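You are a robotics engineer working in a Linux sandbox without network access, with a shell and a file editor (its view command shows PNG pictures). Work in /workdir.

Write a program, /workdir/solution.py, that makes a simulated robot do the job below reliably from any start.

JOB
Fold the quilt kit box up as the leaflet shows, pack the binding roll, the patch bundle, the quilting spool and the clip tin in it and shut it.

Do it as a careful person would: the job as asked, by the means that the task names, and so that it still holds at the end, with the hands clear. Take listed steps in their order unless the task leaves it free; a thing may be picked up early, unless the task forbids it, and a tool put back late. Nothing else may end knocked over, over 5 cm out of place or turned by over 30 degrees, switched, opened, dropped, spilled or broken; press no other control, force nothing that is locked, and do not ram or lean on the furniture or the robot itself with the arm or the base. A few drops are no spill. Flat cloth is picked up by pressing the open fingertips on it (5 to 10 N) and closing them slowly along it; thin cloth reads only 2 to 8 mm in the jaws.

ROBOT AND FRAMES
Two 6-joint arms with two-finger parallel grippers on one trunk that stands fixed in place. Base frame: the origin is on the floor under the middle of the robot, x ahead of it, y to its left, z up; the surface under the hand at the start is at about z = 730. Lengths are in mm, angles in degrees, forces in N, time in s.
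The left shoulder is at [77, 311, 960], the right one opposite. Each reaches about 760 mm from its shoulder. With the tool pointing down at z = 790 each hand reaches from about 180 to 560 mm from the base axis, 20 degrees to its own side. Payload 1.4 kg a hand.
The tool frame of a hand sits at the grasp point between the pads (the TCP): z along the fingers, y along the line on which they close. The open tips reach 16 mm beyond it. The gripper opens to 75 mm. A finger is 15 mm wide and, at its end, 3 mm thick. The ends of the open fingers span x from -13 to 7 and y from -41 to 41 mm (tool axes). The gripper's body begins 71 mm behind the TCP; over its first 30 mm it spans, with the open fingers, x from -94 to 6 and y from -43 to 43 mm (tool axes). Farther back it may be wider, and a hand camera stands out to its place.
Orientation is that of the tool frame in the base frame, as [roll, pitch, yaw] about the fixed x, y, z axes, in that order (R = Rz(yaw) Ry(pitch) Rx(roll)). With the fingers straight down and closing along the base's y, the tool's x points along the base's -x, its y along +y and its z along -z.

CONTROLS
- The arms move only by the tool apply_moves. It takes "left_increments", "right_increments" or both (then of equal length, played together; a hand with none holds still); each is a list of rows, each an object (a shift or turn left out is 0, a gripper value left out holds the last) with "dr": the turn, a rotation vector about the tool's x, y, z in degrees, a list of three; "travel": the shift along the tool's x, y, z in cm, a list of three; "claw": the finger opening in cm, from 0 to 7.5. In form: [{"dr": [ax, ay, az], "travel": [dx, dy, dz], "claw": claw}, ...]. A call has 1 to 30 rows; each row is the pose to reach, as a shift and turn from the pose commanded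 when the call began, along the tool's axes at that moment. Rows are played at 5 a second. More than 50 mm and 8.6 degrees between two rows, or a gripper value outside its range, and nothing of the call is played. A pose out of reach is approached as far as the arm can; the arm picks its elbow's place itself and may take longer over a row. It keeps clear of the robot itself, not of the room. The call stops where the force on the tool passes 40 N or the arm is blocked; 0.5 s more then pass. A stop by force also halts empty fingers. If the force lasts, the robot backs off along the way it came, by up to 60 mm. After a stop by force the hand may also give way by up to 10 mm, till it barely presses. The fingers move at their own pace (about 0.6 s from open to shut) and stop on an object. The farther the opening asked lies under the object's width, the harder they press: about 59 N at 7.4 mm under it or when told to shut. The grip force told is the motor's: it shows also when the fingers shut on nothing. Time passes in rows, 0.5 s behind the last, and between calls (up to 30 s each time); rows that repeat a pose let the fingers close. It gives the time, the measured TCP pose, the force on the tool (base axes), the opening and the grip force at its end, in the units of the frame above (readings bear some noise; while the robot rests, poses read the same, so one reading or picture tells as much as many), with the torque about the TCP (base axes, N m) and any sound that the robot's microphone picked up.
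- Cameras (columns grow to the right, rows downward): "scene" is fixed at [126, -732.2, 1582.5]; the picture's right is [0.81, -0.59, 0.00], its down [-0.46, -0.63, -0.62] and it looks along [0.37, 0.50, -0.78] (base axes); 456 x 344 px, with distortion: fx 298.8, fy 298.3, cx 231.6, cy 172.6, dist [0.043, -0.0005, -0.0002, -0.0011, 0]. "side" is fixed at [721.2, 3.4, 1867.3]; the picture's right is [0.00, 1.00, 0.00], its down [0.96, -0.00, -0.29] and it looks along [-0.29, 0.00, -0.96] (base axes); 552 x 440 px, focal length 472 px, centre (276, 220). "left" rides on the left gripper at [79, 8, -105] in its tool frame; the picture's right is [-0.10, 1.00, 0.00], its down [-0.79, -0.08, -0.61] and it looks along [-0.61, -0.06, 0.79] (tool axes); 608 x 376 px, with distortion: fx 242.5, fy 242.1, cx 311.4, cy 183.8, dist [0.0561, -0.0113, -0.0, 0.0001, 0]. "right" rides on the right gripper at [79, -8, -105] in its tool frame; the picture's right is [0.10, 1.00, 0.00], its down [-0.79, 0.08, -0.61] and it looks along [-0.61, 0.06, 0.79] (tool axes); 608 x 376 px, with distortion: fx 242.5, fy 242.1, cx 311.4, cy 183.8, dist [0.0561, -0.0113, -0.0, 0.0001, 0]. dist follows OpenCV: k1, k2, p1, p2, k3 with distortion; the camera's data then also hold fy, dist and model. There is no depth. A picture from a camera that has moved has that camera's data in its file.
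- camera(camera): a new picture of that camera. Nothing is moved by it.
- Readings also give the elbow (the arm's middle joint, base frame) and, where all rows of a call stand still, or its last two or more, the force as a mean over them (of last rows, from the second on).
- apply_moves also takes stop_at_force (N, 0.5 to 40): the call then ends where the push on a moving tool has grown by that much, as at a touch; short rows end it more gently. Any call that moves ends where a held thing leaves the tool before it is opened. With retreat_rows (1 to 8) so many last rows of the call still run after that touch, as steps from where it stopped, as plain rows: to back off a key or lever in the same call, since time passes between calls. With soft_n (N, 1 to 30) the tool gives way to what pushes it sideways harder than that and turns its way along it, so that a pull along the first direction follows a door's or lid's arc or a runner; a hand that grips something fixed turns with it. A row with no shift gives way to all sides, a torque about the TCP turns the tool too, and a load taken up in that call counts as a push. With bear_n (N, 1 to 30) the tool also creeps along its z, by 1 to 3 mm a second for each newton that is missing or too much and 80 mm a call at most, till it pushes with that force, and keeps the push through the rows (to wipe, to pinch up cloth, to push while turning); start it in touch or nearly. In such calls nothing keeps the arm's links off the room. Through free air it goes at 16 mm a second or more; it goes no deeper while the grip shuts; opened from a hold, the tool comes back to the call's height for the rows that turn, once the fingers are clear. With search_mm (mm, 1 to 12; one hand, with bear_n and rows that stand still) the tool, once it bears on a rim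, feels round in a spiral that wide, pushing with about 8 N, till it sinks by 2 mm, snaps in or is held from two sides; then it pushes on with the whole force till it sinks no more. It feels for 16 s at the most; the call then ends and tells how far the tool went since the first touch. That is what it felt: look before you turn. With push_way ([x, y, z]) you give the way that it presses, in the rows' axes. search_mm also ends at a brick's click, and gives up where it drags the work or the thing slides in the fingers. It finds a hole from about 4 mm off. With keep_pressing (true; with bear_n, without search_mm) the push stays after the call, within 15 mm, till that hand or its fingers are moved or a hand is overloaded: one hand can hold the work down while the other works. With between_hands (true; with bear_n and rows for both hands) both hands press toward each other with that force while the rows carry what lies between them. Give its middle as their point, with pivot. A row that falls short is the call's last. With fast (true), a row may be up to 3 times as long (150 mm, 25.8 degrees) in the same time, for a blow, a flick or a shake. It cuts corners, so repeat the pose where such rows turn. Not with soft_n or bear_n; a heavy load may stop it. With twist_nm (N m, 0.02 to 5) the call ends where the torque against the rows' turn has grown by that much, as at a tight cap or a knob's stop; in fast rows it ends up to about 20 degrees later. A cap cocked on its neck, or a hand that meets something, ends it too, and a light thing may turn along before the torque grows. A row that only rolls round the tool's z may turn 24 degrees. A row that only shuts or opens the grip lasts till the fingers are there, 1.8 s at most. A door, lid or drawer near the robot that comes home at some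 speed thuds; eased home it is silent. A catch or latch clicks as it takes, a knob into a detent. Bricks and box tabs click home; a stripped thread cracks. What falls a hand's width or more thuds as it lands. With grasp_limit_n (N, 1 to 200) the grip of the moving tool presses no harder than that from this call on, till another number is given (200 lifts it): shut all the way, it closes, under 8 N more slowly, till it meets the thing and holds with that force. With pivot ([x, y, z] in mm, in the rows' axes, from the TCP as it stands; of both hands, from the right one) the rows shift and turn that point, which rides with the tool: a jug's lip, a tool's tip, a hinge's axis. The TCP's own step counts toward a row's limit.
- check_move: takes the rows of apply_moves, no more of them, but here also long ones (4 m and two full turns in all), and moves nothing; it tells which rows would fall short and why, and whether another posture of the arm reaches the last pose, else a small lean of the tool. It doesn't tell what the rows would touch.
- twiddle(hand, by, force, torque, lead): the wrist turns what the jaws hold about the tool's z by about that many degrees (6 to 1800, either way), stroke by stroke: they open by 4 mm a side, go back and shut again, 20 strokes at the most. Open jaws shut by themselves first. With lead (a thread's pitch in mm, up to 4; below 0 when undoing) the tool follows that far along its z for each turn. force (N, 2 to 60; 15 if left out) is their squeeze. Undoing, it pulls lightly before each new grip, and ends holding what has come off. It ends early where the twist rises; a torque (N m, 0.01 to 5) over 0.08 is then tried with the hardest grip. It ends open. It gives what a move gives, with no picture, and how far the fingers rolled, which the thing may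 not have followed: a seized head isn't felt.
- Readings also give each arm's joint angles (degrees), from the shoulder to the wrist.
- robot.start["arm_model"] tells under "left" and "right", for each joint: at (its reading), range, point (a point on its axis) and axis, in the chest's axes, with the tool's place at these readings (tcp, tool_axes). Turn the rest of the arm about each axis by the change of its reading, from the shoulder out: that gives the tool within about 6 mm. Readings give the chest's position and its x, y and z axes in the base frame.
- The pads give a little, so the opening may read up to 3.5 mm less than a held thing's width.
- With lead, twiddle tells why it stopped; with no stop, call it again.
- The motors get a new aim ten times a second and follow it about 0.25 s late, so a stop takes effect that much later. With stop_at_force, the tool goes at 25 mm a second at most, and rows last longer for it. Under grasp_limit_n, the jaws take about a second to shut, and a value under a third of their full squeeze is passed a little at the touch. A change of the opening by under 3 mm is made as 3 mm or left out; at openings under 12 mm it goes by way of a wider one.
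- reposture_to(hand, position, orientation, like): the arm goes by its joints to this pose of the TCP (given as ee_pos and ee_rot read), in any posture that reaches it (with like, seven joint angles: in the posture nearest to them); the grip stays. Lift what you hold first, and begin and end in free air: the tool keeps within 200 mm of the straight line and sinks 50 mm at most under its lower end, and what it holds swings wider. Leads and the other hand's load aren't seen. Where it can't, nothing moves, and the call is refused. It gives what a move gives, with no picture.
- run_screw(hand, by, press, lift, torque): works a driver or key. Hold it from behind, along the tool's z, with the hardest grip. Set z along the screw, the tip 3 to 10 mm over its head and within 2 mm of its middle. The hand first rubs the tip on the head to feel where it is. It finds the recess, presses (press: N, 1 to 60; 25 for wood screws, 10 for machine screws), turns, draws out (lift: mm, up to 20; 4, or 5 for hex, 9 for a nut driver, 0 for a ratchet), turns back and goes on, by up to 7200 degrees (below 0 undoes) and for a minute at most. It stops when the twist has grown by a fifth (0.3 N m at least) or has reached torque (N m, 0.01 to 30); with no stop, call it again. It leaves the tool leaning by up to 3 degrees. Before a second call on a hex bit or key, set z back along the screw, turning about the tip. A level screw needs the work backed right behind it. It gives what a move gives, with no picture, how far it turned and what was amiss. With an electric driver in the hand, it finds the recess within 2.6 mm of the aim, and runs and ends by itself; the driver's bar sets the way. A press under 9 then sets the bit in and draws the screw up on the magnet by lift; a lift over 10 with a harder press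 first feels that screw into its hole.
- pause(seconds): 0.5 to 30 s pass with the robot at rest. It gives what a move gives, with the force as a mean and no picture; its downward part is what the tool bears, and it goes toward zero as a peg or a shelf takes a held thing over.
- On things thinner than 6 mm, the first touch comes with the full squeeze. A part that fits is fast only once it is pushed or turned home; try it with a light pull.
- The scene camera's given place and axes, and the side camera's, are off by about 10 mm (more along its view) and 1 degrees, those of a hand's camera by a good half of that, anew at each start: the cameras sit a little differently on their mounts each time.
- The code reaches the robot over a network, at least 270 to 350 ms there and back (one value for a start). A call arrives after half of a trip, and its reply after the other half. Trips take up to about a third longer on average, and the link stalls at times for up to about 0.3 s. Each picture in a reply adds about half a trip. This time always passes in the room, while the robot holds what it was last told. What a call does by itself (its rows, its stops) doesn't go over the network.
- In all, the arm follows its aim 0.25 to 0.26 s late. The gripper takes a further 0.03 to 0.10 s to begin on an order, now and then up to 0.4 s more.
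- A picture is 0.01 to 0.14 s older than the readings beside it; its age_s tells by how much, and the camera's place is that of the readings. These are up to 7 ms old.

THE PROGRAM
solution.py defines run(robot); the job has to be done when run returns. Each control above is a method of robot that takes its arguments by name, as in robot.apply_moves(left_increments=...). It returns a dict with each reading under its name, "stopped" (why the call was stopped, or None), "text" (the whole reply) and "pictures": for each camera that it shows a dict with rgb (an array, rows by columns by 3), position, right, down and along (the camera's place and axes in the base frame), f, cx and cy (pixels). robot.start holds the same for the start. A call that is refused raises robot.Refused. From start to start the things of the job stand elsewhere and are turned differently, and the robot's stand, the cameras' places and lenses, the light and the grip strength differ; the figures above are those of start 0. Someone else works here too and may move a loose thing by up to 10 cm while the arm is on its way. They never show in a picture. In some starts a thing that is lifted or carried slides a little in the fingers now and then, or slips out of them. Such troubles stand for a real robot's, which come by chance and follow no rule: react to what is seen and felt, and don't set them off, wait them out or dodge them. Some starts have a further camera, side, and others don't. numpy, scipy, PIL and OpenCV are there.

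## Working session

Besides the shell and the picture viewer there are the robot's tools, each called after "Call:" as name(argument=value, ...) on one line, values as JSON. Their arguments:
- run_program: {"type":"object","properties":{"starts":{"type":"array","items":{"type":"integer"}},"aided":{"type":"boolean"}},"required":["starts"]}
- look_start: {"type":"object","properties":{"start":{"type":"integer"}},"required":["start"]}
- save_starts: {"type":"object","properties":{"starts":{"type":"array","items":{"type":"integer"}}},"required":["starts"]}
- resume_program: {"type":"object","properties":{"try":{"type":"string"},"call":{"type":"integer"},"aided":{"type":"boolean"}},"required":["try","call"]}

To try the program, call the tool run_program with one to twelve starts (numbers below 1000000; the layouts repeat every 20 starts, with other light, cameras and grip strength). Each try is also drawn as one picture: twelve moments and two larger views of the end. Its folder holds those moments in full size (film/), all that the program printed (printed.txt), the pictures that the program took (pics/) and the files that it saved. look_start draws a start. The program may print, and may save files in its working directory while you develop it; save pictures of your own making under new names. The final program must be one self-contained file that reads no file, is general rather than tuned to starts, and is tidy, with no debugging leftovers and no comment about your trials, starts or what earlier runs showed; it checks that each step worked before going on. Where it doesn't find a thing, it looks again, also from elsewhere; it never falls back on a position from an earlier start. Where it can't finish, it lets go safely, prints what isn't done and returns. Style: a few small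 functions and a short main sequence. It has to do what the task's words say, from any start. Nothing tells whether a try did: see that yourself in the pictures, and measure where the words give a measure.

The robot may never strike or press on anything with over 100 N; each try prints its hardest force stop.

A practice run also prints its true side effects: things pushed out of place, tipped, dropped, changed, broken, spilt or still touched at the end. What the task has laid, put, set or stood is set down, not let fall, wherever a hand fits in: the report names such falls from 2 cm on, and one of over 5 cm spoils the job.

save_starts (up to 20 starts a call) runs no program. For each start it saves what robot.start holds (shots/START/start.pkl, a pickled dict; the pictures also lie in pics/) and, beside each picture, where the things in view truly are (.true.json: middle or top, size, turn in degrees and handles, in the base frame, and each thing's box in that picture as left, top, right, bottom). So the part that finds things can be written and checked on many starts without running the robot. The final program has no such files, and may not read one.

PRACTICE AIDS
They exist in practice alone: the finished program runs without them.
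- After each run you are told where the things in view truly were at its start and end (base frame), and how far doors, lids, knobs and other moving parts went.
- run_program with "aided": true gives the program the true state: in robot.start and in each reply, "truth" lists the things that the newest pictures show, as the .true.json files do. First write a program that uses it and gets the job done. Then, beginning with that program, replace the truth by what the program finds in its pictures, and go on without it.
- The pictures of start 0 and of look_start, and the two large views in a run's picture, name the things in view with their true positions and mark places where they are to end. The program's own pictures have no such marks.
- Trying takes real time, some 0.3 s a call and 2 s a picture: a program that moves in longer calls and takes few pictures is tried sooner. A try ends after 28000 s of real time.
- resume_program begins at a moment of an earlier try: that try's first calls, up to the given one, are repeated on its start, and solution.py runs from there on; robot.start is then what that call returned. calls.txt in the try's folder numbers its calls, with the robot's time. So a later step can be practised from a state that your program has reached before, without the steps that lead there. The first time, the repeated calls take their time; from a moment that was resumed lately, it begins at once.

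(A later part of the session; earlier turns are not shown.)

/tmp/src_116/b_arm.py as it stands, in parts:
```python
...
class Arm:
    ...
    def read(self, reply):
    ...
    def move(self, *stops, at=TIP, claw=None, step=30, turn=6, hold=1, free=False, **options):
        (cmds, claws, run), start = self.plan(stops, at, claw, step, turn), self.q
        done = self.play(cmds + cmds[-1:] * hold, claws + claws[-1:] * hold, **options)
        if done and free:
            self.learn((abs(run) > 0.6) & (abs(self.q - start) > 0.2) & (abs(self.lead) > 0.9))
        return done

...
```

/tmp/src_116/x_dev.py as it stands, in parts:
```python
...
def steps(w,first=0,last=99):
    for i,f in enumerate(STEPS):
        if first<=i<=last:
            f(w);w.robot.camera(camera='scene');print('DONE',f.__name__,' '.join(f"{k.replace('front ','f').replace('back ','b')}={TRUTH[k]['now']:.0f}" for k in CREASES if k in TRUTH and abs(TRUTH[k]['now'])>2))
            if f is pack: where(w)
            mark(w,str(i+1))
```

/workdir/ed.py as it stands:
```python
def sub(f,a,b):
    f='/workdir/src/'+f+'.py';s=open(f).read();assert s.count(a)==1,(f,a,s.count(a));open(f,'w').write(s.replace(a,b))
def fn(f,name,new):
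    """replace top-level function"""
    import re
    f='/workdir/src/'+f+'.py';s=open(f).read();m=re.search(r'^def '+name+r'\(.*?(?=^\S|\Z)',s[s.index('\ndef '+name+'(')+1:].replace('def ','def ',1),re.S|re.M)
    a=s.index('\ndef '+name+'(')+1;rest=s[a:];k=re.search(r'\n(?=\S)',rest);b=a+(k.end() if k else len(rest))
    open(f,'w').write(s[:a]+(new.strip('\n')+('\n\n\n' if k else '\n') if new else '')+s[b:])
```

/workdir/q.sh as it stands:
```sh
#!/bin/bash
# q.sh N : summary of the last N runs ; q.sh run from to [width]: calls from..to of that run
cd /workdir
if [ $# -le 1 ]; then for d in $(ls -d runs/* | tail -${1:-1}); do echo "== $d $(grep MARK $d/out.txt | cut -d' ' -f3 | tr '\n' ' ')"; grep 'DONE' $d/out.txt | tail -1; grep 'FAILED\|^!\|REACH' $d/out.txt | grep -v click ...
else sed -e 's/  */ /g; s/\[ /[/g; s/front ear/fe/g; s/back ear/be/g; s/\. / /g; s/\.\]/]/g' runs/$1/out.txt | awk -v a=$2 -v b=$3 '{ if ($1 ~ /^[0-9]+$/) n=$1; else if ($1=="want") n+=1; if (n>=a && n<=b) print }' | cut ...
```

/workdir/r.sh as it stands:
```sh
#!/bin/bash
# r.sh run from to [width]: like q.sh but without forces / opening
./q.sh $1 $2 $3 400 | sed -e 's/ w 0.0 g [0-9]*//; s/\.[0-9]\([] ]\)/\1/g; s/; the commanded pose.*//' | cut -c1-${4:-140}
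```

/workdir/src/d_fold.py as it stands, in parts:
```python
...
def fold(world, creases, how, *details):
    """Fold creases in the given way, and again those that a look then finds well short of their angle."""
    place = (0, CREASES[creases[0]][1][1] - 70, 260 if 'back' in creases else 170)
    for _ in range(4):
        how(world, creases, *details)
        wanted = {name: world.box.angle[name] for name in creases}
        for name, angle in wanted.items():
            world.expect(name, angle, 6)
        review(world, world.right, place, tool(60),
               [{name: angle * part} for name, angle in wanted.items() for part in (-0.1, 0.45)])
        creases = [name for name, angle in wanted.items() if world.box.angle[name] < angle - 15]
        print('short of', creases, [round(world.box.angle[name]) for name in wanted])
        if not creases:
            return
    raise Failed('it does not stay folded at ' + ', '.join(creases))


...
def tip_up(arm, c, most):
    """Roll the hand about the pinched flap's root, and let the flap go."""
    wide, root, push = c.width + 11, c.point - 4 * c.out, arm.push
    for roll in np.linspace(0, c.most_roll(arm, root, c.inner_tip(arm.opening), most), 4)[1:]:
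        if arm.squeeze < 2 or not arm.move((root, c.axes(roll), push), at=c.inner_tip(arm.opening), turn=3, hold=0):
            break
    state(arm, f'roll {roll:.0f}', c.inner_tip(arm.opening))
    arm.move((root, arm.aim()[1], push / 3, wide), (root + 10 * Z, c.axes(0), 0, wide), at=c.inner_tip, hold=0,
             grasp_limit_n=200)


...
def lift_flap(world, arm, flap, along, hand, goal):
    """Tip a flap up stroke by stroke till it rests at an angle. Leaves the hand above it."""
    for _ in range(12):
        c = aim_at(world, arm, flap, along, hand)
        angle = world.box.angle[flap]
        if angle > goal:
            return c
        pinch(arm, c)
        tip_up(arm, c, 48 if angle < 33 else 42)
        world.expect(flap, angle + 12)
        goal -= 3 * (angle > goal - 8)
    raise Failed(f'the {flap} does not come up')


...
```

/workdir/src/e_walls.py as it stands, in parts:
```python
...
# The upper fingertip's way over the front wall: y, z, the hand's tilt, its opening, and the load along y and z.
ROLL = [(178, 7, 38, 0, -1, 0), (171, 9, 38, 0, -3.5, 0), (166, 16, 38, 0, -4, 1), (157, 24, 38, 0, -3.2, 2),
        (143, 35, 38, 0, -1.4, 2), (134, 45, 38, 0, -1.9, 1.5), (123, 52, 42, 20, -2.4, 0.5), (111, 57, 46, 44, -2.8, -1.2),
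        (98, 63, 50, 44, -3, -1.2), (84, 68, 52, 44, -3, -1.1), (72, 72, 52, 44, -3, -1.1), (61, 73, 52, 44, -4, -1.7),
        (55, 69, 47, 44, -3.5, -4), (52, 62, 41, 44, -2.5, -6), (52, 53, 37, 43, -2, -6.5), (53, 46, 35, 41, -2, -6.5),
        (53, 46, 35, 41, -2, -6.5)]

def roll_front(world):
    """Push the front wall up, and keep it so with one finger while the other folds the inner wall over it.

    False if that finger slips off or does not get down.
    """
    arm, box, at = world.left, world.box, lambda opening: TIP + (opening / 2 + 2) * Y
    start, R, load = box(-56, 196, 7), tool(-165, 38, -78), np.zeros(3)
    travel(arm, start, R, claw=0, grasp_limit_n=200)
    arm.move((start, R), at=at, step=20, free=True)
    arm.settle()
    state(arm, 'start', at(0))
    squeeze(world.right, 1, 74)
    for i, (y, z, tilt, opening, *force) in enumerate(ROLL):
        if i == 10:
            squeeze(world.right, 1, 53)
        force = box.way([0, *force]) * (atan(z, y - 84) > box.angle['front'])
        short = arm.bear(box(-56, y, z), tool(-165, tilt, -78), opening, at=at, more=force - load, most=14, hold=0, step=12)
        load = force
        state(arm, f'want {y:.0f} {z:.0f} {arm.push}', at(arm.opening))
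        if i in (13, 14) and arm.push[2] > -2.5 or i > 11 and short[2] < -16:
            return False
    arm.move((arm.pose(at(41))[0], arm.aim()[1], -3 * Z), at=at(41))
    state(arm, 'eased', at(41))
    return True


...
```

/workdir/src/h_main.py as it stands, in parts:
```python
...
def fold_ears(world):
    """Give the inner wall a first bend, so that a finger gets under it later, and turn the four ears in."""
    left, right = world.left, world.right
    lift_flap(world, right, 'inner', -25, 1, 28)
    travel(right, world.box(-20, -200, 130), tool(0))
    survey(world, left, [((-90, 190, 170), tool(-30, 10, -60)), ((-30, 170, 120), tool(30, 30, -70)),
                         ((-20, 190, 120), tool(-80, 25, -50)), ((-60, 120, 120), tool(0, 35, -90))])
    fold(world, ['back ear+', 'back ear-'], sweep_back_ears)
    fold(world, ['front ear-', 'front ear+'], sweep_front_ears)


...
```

Call:
run_program(starts=[2,5,11,8,10,17], aided=true)

```text
start 2: the program ran to its end; ended at 1527 s after 754 calls; force stops 1, the hardest at 40 N; side effects: none; picture: runs/117_start2/film.png
truly, at the start (base frame, mm): quilt kit box middle [454.0, -306.0, 731.0], turned -174.0 degrees; binding roll middle [410.0, 123.0, 753.0], turned -115.0 degrees; quilt kit box inside top [454.0, -308.0, 733.0], turned -174.0 degrees; patch bundle middle [496.0, 13.0, 749.0], turned -111.0 degrees; quilting spool middle [404.0, 46.0, 755.0], turned -115.0 degrees; clip tin middle [505.0, 86.0, 747.0], turned -118.0 degrees; quilt kit box right side middle [336.0, -319.0, 731.0], turned to 0.0 degrees (shut 90.0, open 0.0); quilt kit box right front ear middle [324.0, -210.0, 731.0], turned to -0.0 degrees (shut 90.0, open 0.0); quilt kit box front wall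 middle [442.0, -198.0, 731.0], turned to -0.0 degrees (shut 90.0, open 0.0); quilt kit box wall top middle [439.0, -169.0, 731.0], turned to -0.0 degrees (shut 90.0, open 0.0); quilt kit box inner wall middle [436.0, -142.0, 731.0], turned to -0.0 degrees (shut 90.0, open 0.0); quilt kit box right back ear middle [347.0, -427.0, 731.0], turned to 0.0 degrees (shut 90.0, open 0.0); quilt kit box back wall middle [465.0, -415.0, 731.0], turned to -0.0 degrees (shut 90.0, open 0.0); quilt kit box left side middle [572.0, -294.0, 731.0], turned to 0.0 degrees (shut 90.0, open 0.0); quilt kit box left front ear middle [560.0, -184.0, 731.0], turned to -0.0 degrees (shut 90.0, open 0.0); quilt kit box left back ear middle [583.0, -402.0, 731.0], turned to 0.0 degrees (shut 90.0, open 0.0)
truly, at the end (base frame, mm): quilt kit box middle [353.0, -138.0, 731.0], turned 179.0 degrees; binding roll middle [313.0, -172.0, 748.0], turned -143.0 degrees; quilt kit box inside top [353.0, -139.0, 733.0], turned 179.0 degrees; patch bundle middle [389.0, -105.0, 744.0], turned -180.0 degrees; quilting spool middle [384.0, -173.0, 750.0], turned -148.0 degrees; clip tin middle [314.0, -114.0, 742.0], turned 177.0 degrees; quilt kit box lid middle [353.0, -145.0, 782.0], turned to 92.3 degrees (shut 90.0, open 0.0); quilt kit box back wall middle [352.0, -223.0, 757.0], turned to 87.5 degrees (shut 90.0, open 0.0); quilt kit box right back ear middle [287.0, -217.0, 756.0], turned to 89.9 degrees (shut 90.0, open 0.0); quilt kit box left back ear middle [417.0, -219.0, 756.0], turned to 89.9 degrees (shut 90.0, open 0.0); quilt kit box right lid wing middle [264.0, -140.0, 762.0], turned to 89.6 degrees (shut 90.0, open 0.0); quilt kit box left lid wing middle [442.0, -143.0, 762.0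], turned to 89.2 degrees (shut 90.0, open 0.0); quilt kit box right side middle [260.0, -136.0, 757.0], turned to 90.3 degrees (shut 90.0, open 0.0); quilt kit box left side middle [446.0, -139.0, 757.0], turned to 90.5 degrees (shut 90.0, open 0.0); quilt kit box wall top middle [354.0, -57.0, 782.0], turned to 82.7 degrees (shut 90.0, open 0.0); quilt kit box lid flap middle [354.0, -65.0, 762.0], turned to 87.4 degrees (shut 90.0, open 0.0)
truly, parts that move: quilt kit box right side turns from 90 (shut) to 0 (open) degrees: 0 at the start, 0 to 148.9 on the way, 90.3 at the end; quilt kit box right front ear turns from 90 (shut) to 0 (open) degrees: -0 at the start, -31.3 to 171.3 on the way, 89.6 at the end; quilt kit box front wall turns from 90 (shut) to 0 (open) degrees: -0 at the start, -0.1 to 90.6 on the way, 89.5 at the end; quilt kit box wall top turns from 90 (shut) to 0 (open) degrees: -0 at the start, -0.3 to 89.5 on the way, 82.7 at the end; quilt kit box inner wall turns from 90 (shut) to 0 (open) degrees: -0 at the start, -0 to 130.5 on the way, 96.4 at the end; quilt kit box right back ear turns from 90 (shut) to 0 (open) degrees: 0 at the start, -31.8 to 172 on the way, 89.9 at the end; quilt kit box back wall turns from 90 (shut) to 0 (open) degrees: -0 at the start, -0.1 to 90.5 on the way, 87.5 at the end; quilt kit box left side turns from 90 (shut) to 0 (open) degrees: 0 at the start, 0 to 151.5 on the way, 90.5 at the end

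start 5: the program ran to its end; ended at 1450 s after 737 calls; force stops 1, the hardest at 40 N; side effects: none; picture: runs/117_start5/film.png
truly, at the start (base frame, mm): quilt kit box middle [393.0, -274.0, 731.0], turned 164.0 degrees; binding roll middle [449.0, 57.0, 753.0], turned 119.0 degrees; quilt kit box inside top [392.0, -276.0, 733.0], turned 164.0 degrees; patch bundle middle [310.0, 54.0, 749.0], turned 123.0 degrees; quilting spool middle [391.0, 108.0, 755.0], turned 119.0 degrees; clip tin middle [362.0, 3.0, 747.0], turned 116.0 degrees; quilt kit box right side middle [279.0, -242.0, 731.0], turned to 0.0 degrees (shut 90.0, open 0.0); quilt kit box right front ear middle [308.0, -137.0, 731.0], turned to -0.0 degrees (shut 90.0, open 0.0); quilt kit box right back ear middle [250.0, -347.0, 731.0], turned to 0.0 degrees (shut 90.0, open 0.0); quilt kit box front wall middle [422.0, -169.0, 731.0], turned to -0.0 degrees (shut 90.0, open 0.0); quilt kit box back wall middle [363.0, -380.0, 731.0], turned to -0.0 degrees (shut 90.0, open 0.0); quilt kit box wall top middle [430.0, -142.0, 731.0], turned to -0.0 degrees (shut 90.0, open 0.0); quilt kit box inner wall middle [437.0, -115.0, 731.0], turned to -0.0 degrees (shut 90.0, open 0.0); quilt kit box left side middle [507.0, -306.0, 731.0], turned to 0.0 degrees (shut 90.0, open 0.0); quilt kit box right lid wing middle [230.0, -454.0, 731.0], turned to 0.0 degrees (shut 90.0, open 0.0); quilt kit box left front ear middle [537.0, -200.0, 731.0], turned to -0.0 degrees (shut 90.0, open 0.0)
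truly, at the end (base frame, mm): quilt kit box middle [354.0, -153.0, 731.0], turned 179.0 degrees; binding roll middle [312.0, -186.0, 748.0], turned 98.0 degrees; quilt kit box inside top [354.0, -154.0, 733.0], turned 179.0 degrees; patch bundle middle [393.0, -120.0, 744.0], turned 89.0 degrees; quilting spool middle [386.0, -191.0, 750.0], turned 81.0 degrees; clip tin middle [318.0, -126.0, 742.0], turned -2.0 degrees; quilt kit box lid middle [354.0, -160.0, 780.0], turned to 93.3 degrees (shut 90.0, open 0.0); quilt kit box back wall middle [352.0, -238.0, 757.0], turned to 87.5 degrees (shut 90.0, open 0.0); quilt kit box left back ear middle [417.0, -235.0, 757.0], turned to 89.7 degrees (shut 90.0, open 0.0); quilt kit box right back ear middle [286.0, -232.0, 757.0], turned to 89.8 degrees (shut 90.0, open 0.0); quilt kit box left lid wing middle [443.0, -159.0, 761.0], turned to 89.5 degrees (shut 90.0, open 0.0); quilt kit box right lid wing middle [264.0, -155.0, 761.0], turned to 89.3 degrees (shut 90.0, open 0.0); quilt kit box left side middle [447.0, -155.0, 757.0], turned to 89.6 degrees (shut 90.0, open 0.0); quilt kit box right side middle [260.0, -151.0, 757.0], turned to 90.0 degrees (shut 90.0, open 0.0); quilt kit box wall top middle [356.0, -72.0, 782.0], turned to 83.9 degrees (shut 90.0, open 0.0); quilt kit box lid flap middle [355.0, -80.0, 759.0], turned to 86.4 degrees (shut 90.0, open 0.0)
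truly, parts that move: quilt kit box right side turns from 90 (shut) to 0 (open) degrees: 0 at the start, 0 to 149.4 on the way, 90 at the end; quilt kit box right front ear turns from 90 (shut) to 0 (open) degrees: -0 at the start, -33.7 to 170.1 on the way, 89.6 at the end; quilt kit box right back ear turns from 90 (shut) to 0 (open) degrees: 0 at the start, -34.2 to 171.4 on the way, 89.8 at the end; quilt kit box front wall turns from 90 (shut) to 0 (open) degrees: -0 at the start, -0.1 to 90.6 on the way, 89.5 at the end; quilt kit box back wall turns from 90 (shut) to 0 (open) degrees: -0 at the start, -0.3 to 90.5 on the way, 87.5 at the end; quilt kit box wall top turns from 90 (shut) to 0 (open) degrees: -0 at the start, -0.2 to 89.9 on the way, 83.9 at the end; quilt kit box inner wall turns from 90 (shut) to 0 (open) degrees: -0 at the start, -0 to 129.4 on the way, 95.2 at the end; quilt kit box left side turns from 90 (shut) to 0 (open) degrees: 0 at the start, 0 to 151.8 on the way, 89.6 at the end

start 11: the program ran to its end; ended at 733 s after 395 calls; force stops 0; side effects: kit box left front ear is still touched; kit box right front ear is still touched; picture: runs/117_start11/film.png
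truly, at the start (base frame, mm): quilt kit box middle [354.0, -296.0, 731.0], turned -174.0 degrees; binding roll middle [389.0, 32.0, 753.0], turned 100.0 degrees; quilt kit box inside top [354.0, -298.0, 733.0], turned -174.0 degrees; patch bundle middle [256.0, 74.0, 749.0], turned 104.0 degrees; quilting spool middle [350.0, 99.0, 755.0], turned 100.0 degrees; clip tin middle [290.0, 9.0, 747.0], turned 97.0 degrees; parts board middle [323.0, 53.0, 734.0], turned 100.0 degrees; quilt kit box front wall middle [342.0, -187.0, 731.0], turned to -0.0 degrees (shut 90.0, open 0.0); quilt kit box wall top middle [340.0, -159.0, 731.0], turned to -0.0 degrees (shut 90.0, open 0.0); quilt kit box inner wall middle [337.0, -131.0, 731.0], turned to -0.0 degrees (shut 90.0, open 0.0); quilt kit box right front ear middle [224.0, -198.0, 731.0], turned to -0.0 degrees (shut 90.0, open 0.0); quilt kit box left front ear middle [460.0, -174.0, 731.0], turned to -0.0 degrees (shut 90.0, open 0.0); quilt kit box right side middle [235.0, -308.0, 731.0], turned to 0.0 degrees (shut 90.0, open 0.0); quilt kit box left side middle [472.0, -284.0, 731.0], turned to 0.0 degrees (shut 90.0, open 0.0); quilt kit box back wall middle [365.0, -405.0, 731.0], turned to -0.0 degrees (shut 90.0, open 0.0); quilt kit box right back ear middle [247.0, -416.0, 731.0], turned to 0.0 degrees (shut 90.0, open 0.0)
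truly, at the end (base frame, mm): quilt kit box middle [371.0, -306.0, 732.0], turned -167.0 degrees; binding roll middle [389.0, 32.0, 753.0], turned 100.0 degrees; quilt kit box inside top [372.0, -308.0, 733.0], turned -167.0 degrees; patch bundle middle [256.0, 74.0, 749.0], turned 104.0 degrees; quilting spool middle [350.0, 99.0, 755.0], turned 100.0 degrees; clip tin middle [290.0, 9.0, 747.0], turned 97.0 degrees; quilt kit box left front ear middle [414.0, -208.0, 756.0], turned to 81.1 degrees (shut 90.0, open 0.0); quilt kit box right front ear middle [287.0, -232.0, 755.0], turned to 68.9 degrees (shut 90.0, open 0.0); quilt kit box front wall middle [347.0, -200.0, 731.0], turned to -0.0 degrees (shut 90.0, open 0.0); quilt kit box wall top middle [340.0, -172.0, 731.0], turned to -0.0 degrees (shut 90.0, open 0.0); quilt kit box inner wall middle [336.0, -154.0, 751.0], turned to 52.6 degrees (shut 90.0, open 0.0); quilt kit box left side middle [462.0, -285.0, 757.0], turned to 91.1 degrees (shut 90.0, open 0.0); quilt kit box right side middle [281.0, -327.0, 757.0], turned to 92.1 degrees (shut 90.0, open 0.0); quilt kit box left back ear middle [457.0, -379.0, 756.0], turned to 69.4 degrees (shut 90.0, open 0.0); quilt kit box right back ear middle [328.0, -409.0, 755.0], turned to 71.0 degrees (shut 90.0, open 0.0); quilt kit box back wall middle [396.0, -412.0, 732.0], turned to -0.0 degrees (shut 90.0, open 0.0)
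truly, parts that move: quilt kit box front wall turns from 90 (shut) to 0 (open) degrees: -0 at the start, -0.1 to 23.7 on the way, -0 at the end; quilt kit box wall top turns from 90 (shut) to 0 (open) degrees: -0 at the start, -1 to 13.3 on the way, -0 at the end; quilt kit box inner wall turns from 90 (shut) to 0 (open) degrees: -0 at the start, -0 to 122.5 on the way, 52.6 at the end; quilt kit box right front ear turns from 90 (shut) to 0 (open) degrees: -0 at the start, -37.5 to 172 on the way, 68.9 at the end; quilt kit box left front ear turns from 90 (shut) to 0 (open) degrees: -0 at the start, -42.8 to 172 on the way, 81.1 at the end; quilt kit box right side turns from 90 (shut) to 0 (open) degrees: 0 at the start, 0 to 150.3 on the way, 92.1 at the end; quilt kit box left side turns from 90 (shut) to 0 (open) degrees: 0 at the start, 0 to 151.6 on the way, 91.1 at the end; quilt kit box back wall turns from 90 (shut) to 0 (open) degrees: -0 at the start, -0.2 to 0.7 on the way, -0 at the end
FAILED the box gives way under the finger

start 8: the program ran to its end; ended at 733 s after 376 calls; force stops 0; side effects: kit box left front ear is still touched; kit box right front ear is still touched; picture: runs/117_start8/film.png
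truly, at the start (base frame, mm): quilt kit box middle [470.0, -60.0, 731.0], turned 167.0 degrees; binding roll middle [412.0, 268.0, 753.0], turned -42.0 degrees; quilt kit box inside top [469.0, -61.0, 733.0], turned 167.0 degrees; patch bundle middle [543.0, 318.0, 749.0], turned -38.0 degrees; quilting spool middle [484.0, 240.0, 755.0], turned -42.0 degrees; clip tin middle [476.0, 348.0, 747.0], turned -45.0 degrees; quilt kit box right side middle [354.0, -33.0, 731.0], turned to 0.0 degrees (shut 90.0, open 0.0); quilt kit box right back ear middle [330.0, -139.0, 731.0], turned to 0.0 degrees (shut 90.0, open 0.0); quilt kit box right front ear middle [379.0, 74.0, 731.0], turned to -0.0 degrees (shut 90.0, open 0.0); quilt kit box right lid wing middle [315.0, -246.0, 731.0], turned to 0.0 degrees (shut 90.0, open 0.0); parts board middle [477.0, 293.0, 734.0], turned -42.0 degrees; quilt kit box back wall middle [445.0, -166.0, 731.0], turned to -0.0 degrees (shut 90.0, open 0.0); quilt kit box front wall middle [494.0, 47.0, 731.0], turned to -0.0 degrees (shut 90.0, open 0.0); quilt kit box lid middle [422.0, -267.0, 731.0], turned to 0.0 degrees (shut 90.0, open 0.0); quilt kit box wall top middle [501.0, 75.0, 731.0], turned to -0.0 degrees (shut 90.0, open 0.0); quilt kit box inner wall middle [507.0, 102.0, 731.0], turned to -0.0 degrees (shut 90.0, open 0.0)
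truly, at the end (base frame, mm): quilt kit box middle [376.0, -228.0, 732.0], turned -174.0 degrees; binding roll middle [412.0, 268.0, 753.0], turned -42.0 degrees; quilt kit box inside top [376.0, -229.0, 733.0], turned -174.0 degrees; patch bundle middle [543.0, 318.0, 749.0], turned -38.0 degrees; quilting spool middle [484.0, 240.0, 755.0], turned -42.0 degrees; clip tin middle [476.0, 348.0, 747.0], turned -45.0 degrees; quilt kit box right front ear middle [300.0, -142.0, 755.0], turned to 64.1 degrees (shut 90.0, open 0.0); quilt kit box left front ear middle [430.0, -138.0, 756.0], turned to 86.3 degrees (shut 90.0, open 0.0); quilt kit box front wall middle [364.0, -119.0, 731.0], turned to 0.0 degrees (shut 90.0, open 0.0); quilt kit box wall top middle [360.0, -91.0, 731.0], turned to -0.1 degrees (shut 90.0, open 0.0); quilt kit box inner wall middle [359.0, -74.0, 752.0], turned to 58.0 degrees (shut 90.0, open 0.0); quilt kit box right side middle [284.0, -238.0, 757.0], turned to 92.2 degrees (shut 90.0, open 0.0); quilt kit box left side middle [468.0, -217.0, 757.0], turned to 90.7 degrees (shut 90.0, open 0.0); quilt kit box left back ear middle [453.0, -310.0, 756.0], turned to 68.5 degrees (shut 90.0, open 0.0); quilt kit box right back ear middle [320.0, -323.0, 756.0], turned to 73.2 degrees (shut 90.0, open 0.0); quilt kit box back wall middle [388.0, -336.0, 732.0], turned to -0.1 degrees (shut 90.0, open 0.0)
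truly, parts that move: quilt kit box right side turns from 90 (shut) to 0 (open) degrees: 0 at the start, 0 to 149 on the way, 92.2 at the end; quilt kit box right back ear turns from 90 (shut) to 0 (open) degrees: 0 at the start, -32.5 to 144.1 on the way, 73.2 at the end; quilt kit box right front ear turns from 90 (shut) to 0 (open) degrees: -0 at the start, -32 to 170 on the way, 64.1 at the end; quilt kit box right lid wing turns from 90 (shut) to 0 (open) degrees: 0 at the start, 0 to 0.2 on the way, 0.2 at the end; quilt kit box back wall turns from 90 (shut) to 0 (open) degrees: -0 at the start, -0.1 to 0.9 on the way, -0.1 at the end; quilt kit box front wall turns from 90 (shut) to 0 (open) degrees: -0 at the start, -0.1 to 13.6 on the way, 0 at the end; quilt kit box lid turns from 90 (shut) to 0 (open) degrees: 0 at the start, -0.1 to 0.3 on the way, -0 at the end; quilt kit box wall top turns from 90 (shut) to 0 (open) degrees: -0 at the start, -0.3 to 11.7 on the way, -0.1 at the end
FAILED the box gives way under the finger

start 10: the program ran to its end; ended at 1591 s after 779 calls; force stops 0; side effects: none; picture: runs/117_start10/film.png
truly, at the start (base frame, mm): quilt kit box middle [486.0, -195.0, 731.0], turned -180.0 degrees; binding roll middle [595.0, 198.0, 753.0], turned 142.0 degrees; quilt kit box inside top [486.0, -196.0, 733.0], turned -180.0 degrees; patch bundle middle [468.0, 139.0, 749.0], turned 146.0 degrees; quilting spool middle [522.0, 221.0, 755.0], turned 142.0 degrees; clip tin middle [537.0, 113.0, 747.0], turned 139.0 degrees; quilt kit box right front ear middle [367.0, -85.0, 731.0], turned to -0.0 degrees (shut 90.0, open 0.0); quilt kit box right side middle [367.0, -195.0, 731.0], turned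 to 0.0 degrees (shut 90.0, open 0.0); quilt kit box front wall middle [486.0, -85.0, 731.0], turned to -0.0 degrees (shut 90.0, open 0.0); quilt kit box wall top middle [486.0, -57.0, 731.0], turned to -0.0 degrees (shut 90.0, open 0.0); quilt kit box inner wall middle [485.0, -29.0, 731.0], turned to -0.0 degrees (shut 90.0, open 0.0); quilt kit box right back ear middle [368.0, -304.0, 731.0], turned to 0.0 degrees (shut 90.0, open 0.0); parts board middle [532.0, 168.0, 734.0], turned 142.0 degrees; quilt kit box back wall middle [486.0, -304.0, 731.0], turned to -0.0 degrees (shut 90.0, open 0.0); quilt kit box left front ear middle [604.0, -84.0, 731.0], turned to -0.0 degrees (shut 90.0, open 0.0); quilt kit box left side middle [605.0, -194.0, 731.0], turned to 0.0 degrees (shut 90.0, open 0.0)
truly, at the end (base frame, mm): quilt kit box middle [370.0, -114.0, 731.0], turned 178.0 degrees; binding roll middle [331.0, -151.0, 748.0], turned 116.0 degrees; quilt kit box inside top [370.0, -116.0, 733.0], turned 178.0 degrees; patch bundle middle [406.0, -86.0, 744.0], turned 87.0 degrees; quilting spool middle [402.0, -146.0, 750.0], turned 109.0 degrees; clip tin middle [331.0, -83.0, 742.0], turned -2.0 degrees; quilt kit box lid middle [370.0, -121.0, 781.0], turned to 93.1 degrees (shut 90.0, open 0.0); quilt kit box back wall middle [367.0, -199.0, 757.0], turned to 87.5 degrees (shut 90.0, open 0.0); quilt kit box left back ear middle [432.0, -197.0, 756.0], turned to 89.9 degrees (shut 90.0, open 0.0); quilt kit box right back ear middle [301.0, -192.0, 757.0], turned to 89.9 degrees (shut 90.0, open 0.0); quilt kit box left lid wing middle [459.0, -122.0, 761.0], turned to 89.9 degrees (shut 90.0, open 0.0); quilt kit box right lid wing middle [281.0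, -115.0, 761.0], turned to 90.0 degrees (shut 90.0, open 0.0); quilt kit box left side middle [463.0, -118.0, 757.0], turned to 90.6 degrees (shut 90.0, open 0.0); quilt kit box right side middle [277.0, -111.0, 757.0], turned to 89.9 degrees (shut 90.0, open 0.0); quilt kit box wall top middle [373.0, -33.0, 782.0], turned to 83.6 degrees (shut 90.0, open 0.0); quilt kit box lid flap middle [373.0, -42.0, 759.0], turned to 86.6 degrees (shut 90.0, open 0.0)
truly, parts that move: quilt kit box right front ear turns from 90 (shut) to 0 (open) degrees: -0 at the start, -32.8 to 171.1 on the way, 89.6 at the end; quilt kit box right side turns from 90 (shut) to 0 (open) degrees: 0 at the start, 0 to 149.2 on the way, 89.9 at the end; quilt kit box front wall turns from 90 (shut) to 0 (open) degrees: -0 at the start, -0.1 to 90.6 on the way, 89.5 at the end; quilt kit box wall top turns from 90 (shut) to 0 (open) degrees: -0 at the start, -0.1 to 89.4 on the way, 83.6 at the end; quilt kit box inner wall turns from 90 (shut) to 0 (open) degrees: -0 at the start, -0 to 128.9 on the way, 95.6 at the end; quilt kit box right back ear turns from 90 (shut) to 0 (open) degrees: 0 at the start, -33.3 to 172 on the way, 89.9 at the end; quilt kit box back wall turns from 90 (shut) to 0 (open) degrees: -0 at the start, -0.4 to 90.5 on the way, 87.5 at the end; quilt kit box left front ear turns from 90 (shut) to 0 (open) degrees: -0 at the start, -40.5 to 172 on the way, 89.6 at the end

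start 17: the program ran to its end; ended at 1479 s after 722 calls; force stops 0; side effects: none; picture: runs/117_start17/film.png
truly, at the start (base frame, mm): quilt kit box middle [397.0, -224.0, 731.0], turned 143.0 degrees; binding roll middle [422.0, 139.0, 753.0], turned -15.0 degrees; quilt kit box inside top [396.0, -226.0, 733.0], turned 143.0 degrees; patch bundle middle [516.0, 242.0, 749.0], turned -11.0 degrees; quilting spool middle [498.0, 147.0, 755.0], turned -15.0 degrees; clip tin middle [442.0, 239.0, 747.0], turned -18.0 degrees; quilt kit box right side middle [302.0, -153.0, 731.0], turned to 0.0 degrees (shut 90.0, open 0.0); quilt kit box right front ear middle [369.0, -65.0, 731.0], turned to -0.0 degrees (shut 90.0, open 0.0); quilt kit box front wall middle [463.0, -137.0, 731.0], turned to -0.0 degrees (shut 90.0, open 0.0); quilt kit box right back ear middle [237.0, -239.0, 731.0], turned to 0.0 degrees (shut 90.0, open 0.0); quilt kit box wall top middle [480.0, -114.0, 731.0], turned to -0.0 degrees (shut 90.0, open 0.0); quilt kit box inner wall middle [497.0, -92.0, 731.0], turned to -0.0 degrees (shut 90.0, open 0.0); quilt kit box back wall middle [331.0, -311.0, 731.0], turned to -0.0 degrees (shut 90.0, open 0.0); quilt kit box left side middle [491.0, -296.0, 731.0], turned to 0.0 degrees (shut 90.0, open 0.0); quilt kit box left front ear middle [558.0, -208.0, 731.0], turned to -0.0 degrees (shut 90.0, open 0.0); quilt kit box right lid wing middle [180.0, -331.0, 731.0], turned to 0.0 degrees (shut 90.0, open 0.0)
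truly, at the end (base frame, mm): quilt kit box middle [373.0, -122.0, 731.0], turned 177.0 degrees; binding roll middle [332.0, -157.0, 748.0], turned -51.0 degrees; quilt kit box inside top [373.0, -124.0, 733.0], turned 177.0 degrees; patch bundle middle [410.0, -96.0, 744.0], turned -92.0 degrees; quilting spool middle [400.0, -161.0, 750.0], turned -44.0 degrees; clip tin middle [339.0, -93.0, 742.0], turned 177.0 degrees; quilt kit box lid middle [373.0, -129.0, 781.0], turned to 92.7 degrees (shut 90.0, open 0.0); quilt kit box back wall middle [369.0, -207.0, 757.0], turned to 87.5 degrees (shut 90.0, open 0.0); quilt kit box left back ear middle [434.0, -206.0, 756.0], turned to 90.1 degrees (shut 90.0, open 0.0); quilt kit box right back ear middle [304.0, -200.0, 756.0], turned to 89.9 degrees (shut 90.0, open 0.0); quilt kit box left lid wing middle [462.0, -131.0, 762.0], turned to 89.6 degrees (shut 90.0, open 0.0); quilt kit box right lid wing middle [284.0, -122.0, 762.0], turned to 89.3 degrees (shut 90.0, open 0.0); quilt kit box left side middle [466.0, -127.0, 757.0], turned to 90.8 degrees (shut 90.0, open 0.0); quilt kit box right side middle [280.0, -118.0, 757.0], turned to 90.4 degrees (shut 90.0, open 0.0); quilt kit box wall top middle [377.0, -41.0, 782.0], turned to 82.8 degrees (shut 90.0, open 0.0); quilt kit box lid flap middle [377.0, -50.0, 760.0], turned to 87.0 degrees (shut 90.0, open 0.0)
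truly, parts that move: quilt kit box right side turns from 90 (shut) to 0 (open) degrees: 0 at the start, 0 to 150.5 on the way, 90.4 at the end; quilt kit box right front ear turns from 90 (shut) to 0 (open) degrees: -0 at the start, -38.1 to 170.3 on the way, 89.6 at the end; quilt kit box front wall turns from 90 (shut) to 0 (open) degrees: -0 at the start, -0.1 to 90.6 on the way, 89.5 at the end; quilt kit box right back ear turns from 90 (shut) to 0 (open) degrees: 0 at the start, -38.6 to 172 on the way, 89.9 at the end; quilt kit box wall top turns from 90 (shut) to 0 (open) degrees: -0 at the start, -0.3 to 89.5 on the way, 82.8 at the end; quilt kit box inner wall turns from 90 (shut) to 0 (open) degrees: -0 at the start, -0 to 132.8 on the way, 96.3 at the end; quilt kit box back wall turns from 90 (shut) to 0 (open) degrees: -0 at the start, -0.1 to 90.5 on the way, 87.5 at the end; quilt kit box left side turns from 90 (shut) to 0 (open) degrees: 0 at the start, 0 to 151.1 on the way, 90.8 at the end
```

```bash
cd /workdir
./q.sh 6 | grep -v 'held thing\|REACH' | cut -c1-150; grep -h 'scores\|short of' runs/117_start{2,8,11}/out.txt | tr '\n' ' ' | sed -e 's/  */ /g; s/scores//g; s/short of//g'
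```

```text
== runs/117_start10 174 287 332 374 558 627 725 779 
DONE shut_lid front=90 top=84 inner=96 back=88 lid=93 tuck=87 side-=90 fear-=90 bear-=90 wing-=90 side+=91 fear+=90 bear+=90 wing+=90
== runs/117_start11 162 278 321 383 
DONE fold_ears inner=34 side-=84 fear-=89 bear-=71 side+=91 fear+=90 bear+=70
! 73 right ["right hand out of reach, approached as far as the arm can: row 6 (row 6: the arm would meet the robot's body; short by 7.0 mm and 1.0 deg
! 84 right ["right hand out of reach, approached as far as the arm can: row 6 (row 6: the arm would meet the robot's body; short by 9.0 mm and 2.0 deg
FAILED the box gives way under the finger
== runs/117_start17 133 252 290 332 505 573 669 722 
DONE shut_lid front=90 top=83 inner=96 back=88 lid=93 tuck=87 side-=90 fear-=90 bear-=90 wing-=89 side+=91 fear+=90 bear+=90 wing+=90
== runs/117_start2 160 279 323 365 537 605 702 754 
DONE shut_lid front=90 top=83 inner=96 back=88 lid=92 tuck=87 side-=90 fear-=90 bear-=90 wing-=90 side+=90 fear+=90 bear+=90 wing+=89
== runs/117_start5 147 267 311 347 518 587 683 737 
DONE shut_lid front=90 top=84 inner=95 back=88 lid=93 tuck=86 side-=90 fear-=90 bear-=90 wing-=89 side+=90 fear+=90 bear+=90 wing+=90
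! 534 left ["left hand out of reach, approached as far as the arm can: row 2 (row 2: the arm would meet the robot's body; short by 12.0 mm and 2.0 deg
== runs/117_start8 175 292 321 365 
DONE fold_ears inner=42 side-=84 fear-=88 bear-=74 side+=90 fear+=91 bear+=69
FAILED the box gives way under the finger
 [83 75 67]  [] [90]  [ 87 55 -29]  [] [92]  [69 42 58 48 62]  [] [62, 62]  [39 4 33 5 30]  [] [80, 76]  [106 82 83]  [] [92]  [107 79 52]  [] [93]  [71 25 75]  [] [52]  [66 59 59]  [] [33]  [147 140 139 -27 132 93]  [86 81 65]  [] [90]  [97 57 -6]  [] [91]  [92 61 84 74 86]  [] [62, 63]  [48 12 41 13 37]  [] [81, 83]  [61 58 -6]  [90 88 14]  [] [92]  [ 72 52 -14]  [] [92]  [72 42 60 57 66]  [] [63, 62]  [47 12 40 12 35]  [] [79, 83]  [ 54 47 -34] 
```

```bash
cd /workdir && for s in 8 11 2 5 10 17; do echo == $s; n=$(grep 'MARK 2' runs/117_start$s/out.txt | cut -d' ' -f3); grep 'DONE fold_ears' runs/117_start$s/out.txt; ./r.sh 117_start$s $n $((n+28)) 150 | grep 'start l\|want' | head -11 | sed -e 's/ F \[[^]]*\]//; s/ w [0-9]* g [0-9]*//; s/ d \[.*//' | cut -d' ' -f3-; done
```

```text
== 8
DONE fold_ears inner=42 side-=84 fear-=88 bear-=74 side+=90 fear+=91 bear+=69
l [-54 195 8 ]
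178 7 [0 -1 -1] l [-54 173 13 ]
171 9 [0 -3 -2] l [-53 165 16] inner=49
166 16 [0 -2 -0] l [-52 157 22] front=2 top=3 inner=55
157 24 [-0 -1 0] l [-52 152 29] front=6 inner=58
143 35 [-0 -0 0] l [-52 152 29] inner=60
134 45 [-1 -2 1 ] l [-56 147 34] front=9 top=5 inner=62
123 52 [-1 -4 0] l [-57 137 40] front=14 top=9 inner=76
111 57 [-1 -3 -1 ] l [-58 110 55] top=12 inner=105
98 63 [-0 -4 -0] l [-62 104 52 ] front=-0 top=7 inner=103
84 68 [0 -7 -0] l [-59 97 53] top=8 inner=109
== 11
DONE fold_ears inner=34 side-=84 fear-=89 bear-=71 side+=91 fear+=90 bear+=70
l [-55 196 7]
178 7 [0 -2 -1] l [-55 177 10]
171 9 [1 -6 -3] l [-57 177 8]
166 16 [2 -8 -3] l [-57 178 8] top=-0 inner=36
157 24 [1 -7 -1] l [-53 150 29] front=4 top=8 inner=62
143 35 [1 -5 -1] l [-53 150 29 ]
134 45 [0 -5 -0] l [-53 143 35] front=10 top=10 inner=70
123 52 [-0 -5 -0] l [-53 120 52] front=22 top=13 inner=88
111 57 [-0 -4 -1] l [-57 103 64] front=24 top=11 inner=97
98 63 [-0 -5 -1] l [-58 106 53 ] front=13 inner=109
84 68 [0 -9 -2] l [-60 104 45] front=5 inner=116
== 2
DONE fold_ears inner=34 side-=87 fear-=89 bear-=74 side+=85 fear+=90 bear+=71
l [-55 195 5]
178 7 [0 -1 -0] l [-56 177 8]
171 9 [1 -5 -1] l [-57 179 5]
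166 16 [1 -7 -1] l [-57 175 10] inner=42
157 24 [0 -4 1 ] l [-54 150 26] front=8 top=7 inner=58
143 35 [-0 -2 2] l [-54 148 28] front=11
134 45 [-0 -3 2] l [-57 140 39] front=19
123 52 [-0 -3 0] l [-52 115 63] front=39 top=10 inner=66
111 57 [-1 -2 -1] l [-51 100 71] front=50
98 63 [-1 -3 -2 ] l [-51 95 70] front=52 inner=70
84 68 [-0 -4 -3] l [-56 82 73] front=62
== 5
DONE fold_ears inner=36 side-=85 fear-=88 bear-=73 side+=89 fear+=90 bear+=70
l [-54 194 10]
178 7 [0 -0 -0] l [-56 174 10]
171 9 [0 -4 -1] l [-56 174 8]
166 16 [0 -4 -0] l [-55 160 22 ] top=5 inner=53
157 24 [0 -2 0] l [-53 150 29] front=5 top=7 inner=58
143 35 [-0 -1 1] l [-53 149 29] inner=62
134 45 [-1 -2 2] l [-54 146 34] front=10
123 52 [-1 -4 1] l [-54 138 40] front=16 top=11 inner=70
111 57 [-1 -3 -0] l [-53 103 66] front=47 inner=74
98 63 [-2 -2 -0] l [-53 92 71] front=58 top=10 inner=70
84 68 [-1 -3 -1] l [-55 81 74] front=68 inner=66
== 10
DONE fold_ears inner=34 side-=85 fear-=89 bear-=73 side+=87 fear+=90 bear+=69
l [-57 196 4 ]
178 7 [0 -2 -1] l [-54 177 11]
171 9 [1 -7 -4] l [-54 178 9]
166 16 [1 -9 -4 ] l [-55 178 9]
157 24 [1 -7 -2] l [-52 147 31] front=7 top=9 inner=62
143 35 [0 -5 -1 ] l [-53 148 29] inner=59
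134 45 [-0 -4 1] l [-62 140 31 ] front=11 inner=56
123 52 [-0 -4 2] l [-63 133 37] front=17 top=11 inner=63
111 57 [-0 -3 -0] l [-58 98 70] front=58 top=7 inner=50
98 63 [0 -4 -1] l [-58 90 73] front=64
84 68 [1 -5 -2] l [-58 81 74 ] front=72
== 17
DONE fold_ears inner=35 side-=85 fear-=88 bear-=72 side+=87 fear+=90 bear+=70
l [-56 195 7]
178 7 [0 -2 -1] l [-54 177 11]
171 9 [1 -7 -4] l [-54 178 10 ]
166 16 [2 -9 -4] l [-54 176 12] inner=41
157 24 [0 -6 -2 ] l [-52 150 26] front=7 top=7 inner=59
143 35 [-0 -4 -0] l [-53 148 28] front=8
134 45 [-0 -4 1] l [-61 142 32] front=12
123 52 [-0 -4 1] l [-62 132 39] front=20 top=11 inner=67
111 57 [-0 -4 -1] l [-58 96 73] front=58 top=7 inner=55
98 63 [0 -4 -2] l [-58 89 74] front=64
84 68 [1 -5 -3] l [-57 80 75] front=71
```

```bash
cd /workdir && for s in 8 11 2 5 10 17; do n=$(grep 'MARK 1' runs/117_start$s/out.txt | cut -d' ' -f3); echo -n "$s: "; ./r.sh 117_start$s $n $((n+45)) 150 | grep 'pinch\|roll\|look r' | grep -o '^[0-9]* [a-z]*\|inner=[0-9()]*' | tr '\n' ' '; echo; done; ./r.sh 117_start8 24 175 150 | grep 'pinch\|roll\|clamp\|done\|^!' | sed -e 's/ F \[[^]]*\]//' | cut -c1-90
```

```text
8: 178 look 184 pinch 187 roll inner=46 191 look 194 pinch inner=28 196 roll inner=83 200 look inner=46(43) 
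11: 165 look 169 pinch 172 roll inner=48 176 look 181 pinch inner=20 184 roll inner=72 188 look inner=38(35) 
2: 163 look 169 pinch 172 roll inner=48 176 look 182 pinch inner=20 185 roll inner=72 189 look 
5: 150 look 155 pinch 158 roll inner=49 162 look inner=23(20) 168 pinch inner=20 171 roll inner=73 175 look inner=39(36) 
10: 177 look 183 pinch 186 roll inner=46 190 look 196 pinch inner=19 199 roll inner=70 203 look inner=37(34) 
17: 136 look 142 pinch 145 roll inner=48 149 look inner=23(20) 154 pinch inner=21 157 roll inner=74 161 look inner=39(35) 
33 pinch r [-91 -18 3] w 52 g 16 d [-2 0 0] 
36 roll 32 r [-94 -19 5] w 28 g 0 side-=7 d [0 0 0] 
46 pinch r [-92 -19 3] w 50 g 16 d [-1 -0 0] 
49 roll 32 r [-93 -21 5] w 46 g 13 side-=42 d [-0 -0 0] 
59 pinch r [-91 -18 3] w 49 g 14 side-=17 d [-1 0 0] 
62 roll 32 r [-93 -20 5] w 44 g 14 side-=54 d [-0 0 0] 
69 pinch r [-93 -19 3] w 43 g 12 side-=25 d [-1 0 0] 
72 roll 32 r [-94 -20 6 ] w 41 g 15 side-=63 d [-0 0 0] 
79 pinch r [-93 -18 3] w 28 g 3 side-=51 d [-1 1 0] 
80 roll 20 r [-92 -19 4] w 25 g 0 side-=69 d [-1 1 0] 
90 pinch r [-91 -17 3] w 30 g 1 side-=52 d [-1 1 0 ] 
90 roll 11 r [-91 -17 3] w 30 g 1 d [-1 1 0 ] 
100 clamp 37 r [-89 -18 33] w 3 g 10 side-=84 d [7 2 -0] 1
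108 done r [-83 -15 85] w 35 g 0 d [-0 1 -0] 
120 pinch r [92 -3 3] w 51 g 17 d [0 2 0] 
122 roll 48 r [93 -2 4] w 26 g 0 side+=6 d [-1 2 0] 
130 pinch r [92 -2 3 ] w 50 g 16 d [-0 4 0] 
133 roll 48 r [91 -0 2] w 45 g 10 side+=52 d [-3 3 0] 
140 pinch r [93 -2 3 ] w 44 g 13 side+=23 d [-0 4 0] 
143 roll 48 r [92 -1 4] w 41 g 12 side+=76 d [-1 4 0] 
153 pinch r [93 -0 3] w 28 g 2 side+=52 d [-0 5 0] 
154 roll 28 r [91 -0 3] w 25 g 0 side+=74 d [-1 5 0] 
164 clamp 41 r [92 -7 27] w 3 g 7 side+=85 d [-5 4 -0] 
171 done r [100 -1 79] w 35 g 0 d [-1 11 0] 
```

```bash
cd /workdir && cat > t.py <<'E'
from ed import *
import re
sub('d_fold',"if arm.squeeze < 2 or not arm.move(","if not arm.move(")
sub('d_fold',"tip_up(arm, c, 48 if angle < 33 else 42)","tip_up(arm, c, int(min(1.7 * goal + 18 - angle, 48)))")
sub('h_main',"'inner', -25, 1, 28)","'inner', -25, 1, 26)")
s=open('src/e_walls.py').read();a=s.index('ROLL = [');b=s.index('\n\n\ndef roll_front')
s=s[:a]+'''ROLL = [(180, 7, 38, 0, -1, 0), (174, 18, 38, 0, -2, 1), (164, 32, 38, 0, -2.2, 1.5), (151, 45, 38, 0, -2.4, 1.3),
        (137, 56, 40, 10, -2.6, 0.7), (122, 64, 45, 30, -2.8, 0), (105, 69, 50, 44, -2.8, -0.8),
        (88, 71, 52, 44, -2.8, -1), (72, 73, 52, 44, -3, -1), (61, 73, 52, 44, -4, -1.7), (55, 69, 47, 44, -3.5, -4),
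        (52, 62, 41, 44, -2.5, -6), (52, 53, 37, 43, -2, -6.5), (53, 46, 35, 41, -2, -6.5), (53, 46, 35, 41, -2, -6.5)]'''+s[b:]
open('src/e_walls.py','w').write(s)
sub('e_walls','''    for i, (y, z, tilt, opening, *force) in enumerate(ROLL):
        if i == 10:''','''    for y, z, tilt, opening, *force in ROLL:
        if y < 80 and world.right.opening > 65:''')
sub('e_walls',"if i in (13, 14) and arm.push[2] > -2.5 or i > 11 and short[2] < -16:","if y < 54 and (short[2] < -16 or z > 50 and arm.push[2] > -2.5):")
E
python3 t.py; ./mk.sh runs/117_start8/ck_2.pkl <<'E'
def main(w): steps(w,2,2)
E
```

```text
(no output)
```

Call:
resume_program(try="117_start8", call=292, aided=true)

```text
start 8: the program ran to its end; ended at 786 s after 109 calls; force stops 0; side effects: none; picture: runs/118_start8/film.png
truly, at the start (base frame, mm): quilt kit box middle [470.0, -60.0, 731.0], turned 167.0 degrees; binding roll middle [412.0, 268.0, 753.0], turned -42.0 degrees; quilt kit box inside top [469.0, -61.0, 733.0], turned 167.0 degrees; patch bundle middle [543.0, 318.0, 749.0], turned -38.0 degrees; quilting spool middle [484.0, 240.0, 755.0], turned -42.0 degrees; clip tin middle [476.0, 348.0, 747.0], turned -45.0 degrees; quilt kit box right side middle [354.0, -33.0, 731.0], turned to 0.0 degrees (shut 90.0, open 0.0); quilt kit box right back ear middle [330.0, -139.0, 731.0], turned to 0.0 degrees (shut 90.0, open 0.0); quilt kit box right front ear middle [379.0, 74.0, 731.0], turned to -0.0 degrees (shut 90.0, open 0.0); quilt kit box right lid wing middle [315.0, -246.0, 731.0], turned to 0.0 degrees (shut 90.0, open 0.0); parts board middle [477.0, 293.0, 734.0], turned -42.0 degrees; quilt kit box back wall middle [445.0, -166.0, 731.0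], turned to -0.0 degrees (shut 90.0, open 0.0); quilt kit box front wall middle [494.0, 47.0, 731.0], turned to -0.0 degrees (shut 90.0, open 0.0); quilt kit box lid middle [422.0, -267.0, 731.0], turned to 0.0 degrees (shut 90.0, open 0.0); quilt kit box wall top middle [501.0, 75.0, 731.0], turned to -0.0 degrees (shut 90.0, open 0.0); quilt kit box inner wall middle [507.0, 102.0, 731.0], turned to -0.0 degrees (shut 90.0, open 0.0)
truly, at the end (base frame, mm): quilt kit box middle [373.0, -235.0, 731.0], turned -172.0 degrees; binding roll middle [412.0, 268.0, 753.0], turned -42.0 degrees; quilt kit box inside top [373.0, -236.0, 733.0], turned -172.0 degrees; patch bundle middle [543.0, 318.0, 749.0], turned -38.0 degrees; quilting spool middle [484.0, 240.0, 755.0], turned -42.0 degrees; clip tin middle [476.0, 348.0, 747.0], turned -45.0 degrees; quilt kit box wall top middle [362.0, -154.0, 782.0], turned to 88.4 degrees (shut 90.0, open 0.0); quilt kit box right front ear middle [298.0, -163.0, 757.0], turned to 89.6 degrees (shut 90.0, open 0.0); quilt kit box front wall middle [361.0, -151.0, 757.0], turned to 89.4 degrees (shut 90.0, open 0.0); quilt kit box inner wall middle [362.0, -158.0, 757.0], turned to 90.8 degrees (shut 90.0, open 0.0); quilt kit box left front ear middle [425.0, -146.0, 756.0], turned to 89.6 degrees (shut 90.0, open 0.0); quilt kit box right back ear middle [319.0, -332.0, 757.0], turned to 73.1 degrees (shut 90.0, open 0.0); quilt kit box right side middle [280.0, -247.0, 757.0], turned to 89.3 degrees (shut 90.0, open 0.0); quilt kit box back wall middle [388.0, -343.0, 731.0], turned to -0.0 degrees (shut 90.0, open 0.0); quilt kit box left back ear middle [452.0, -316.0, 756.0], turned to 68.4 degrees (shut 90.0, open 0.0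); quilt kit box right lid wing middle [295.0, -464.0, 732.0], turned to 0.2 degrees (shut 90.0, open 0.0)
truly, parts that move: quilt kit box right side turns from 90 (shut) to 0 (open) degrees: 0 at the start, 0 to 149 on the way, 89.3 at the end; quilt kit box right back ear turns from 90 (shut) to 0 (open) degrees: 0 at the start, -32.5 to 144.1 on the way, 73.1 at the end; quilt kit box right front ear turns from 90 (shut) to 0 (open) degrees: -0 at the start, -32 to 170 on the way, 89.6 at the end; quilt kit box right lid wing turns from 90 (shut) to 0 (open) degrees: 0 at the start, 0 to 0.2 on the way, 0.2 at the end; quilt kit box back wall turns from 90 (shut) to 0 (open) degrees: -0 at the start, -0.4 to 0.9 on the way, -0 at the end; quilt kit box front wall turns from 90 (shut) to 0 (open) degrees: -0 at the start, -0.1 to 90.6 on the way, 89.4 at the end; quilt kit box lid turns from 90 (shut) to 0 (open) degrees: 0 at the start, -0.1 to 0.3 on the way, -0 at the end; quilt kit box wall top turns from 90 (shut) to 0 (open) degrees: -0 at the start, -0.3 to 89.8 on the way, 88.4 at the end
```

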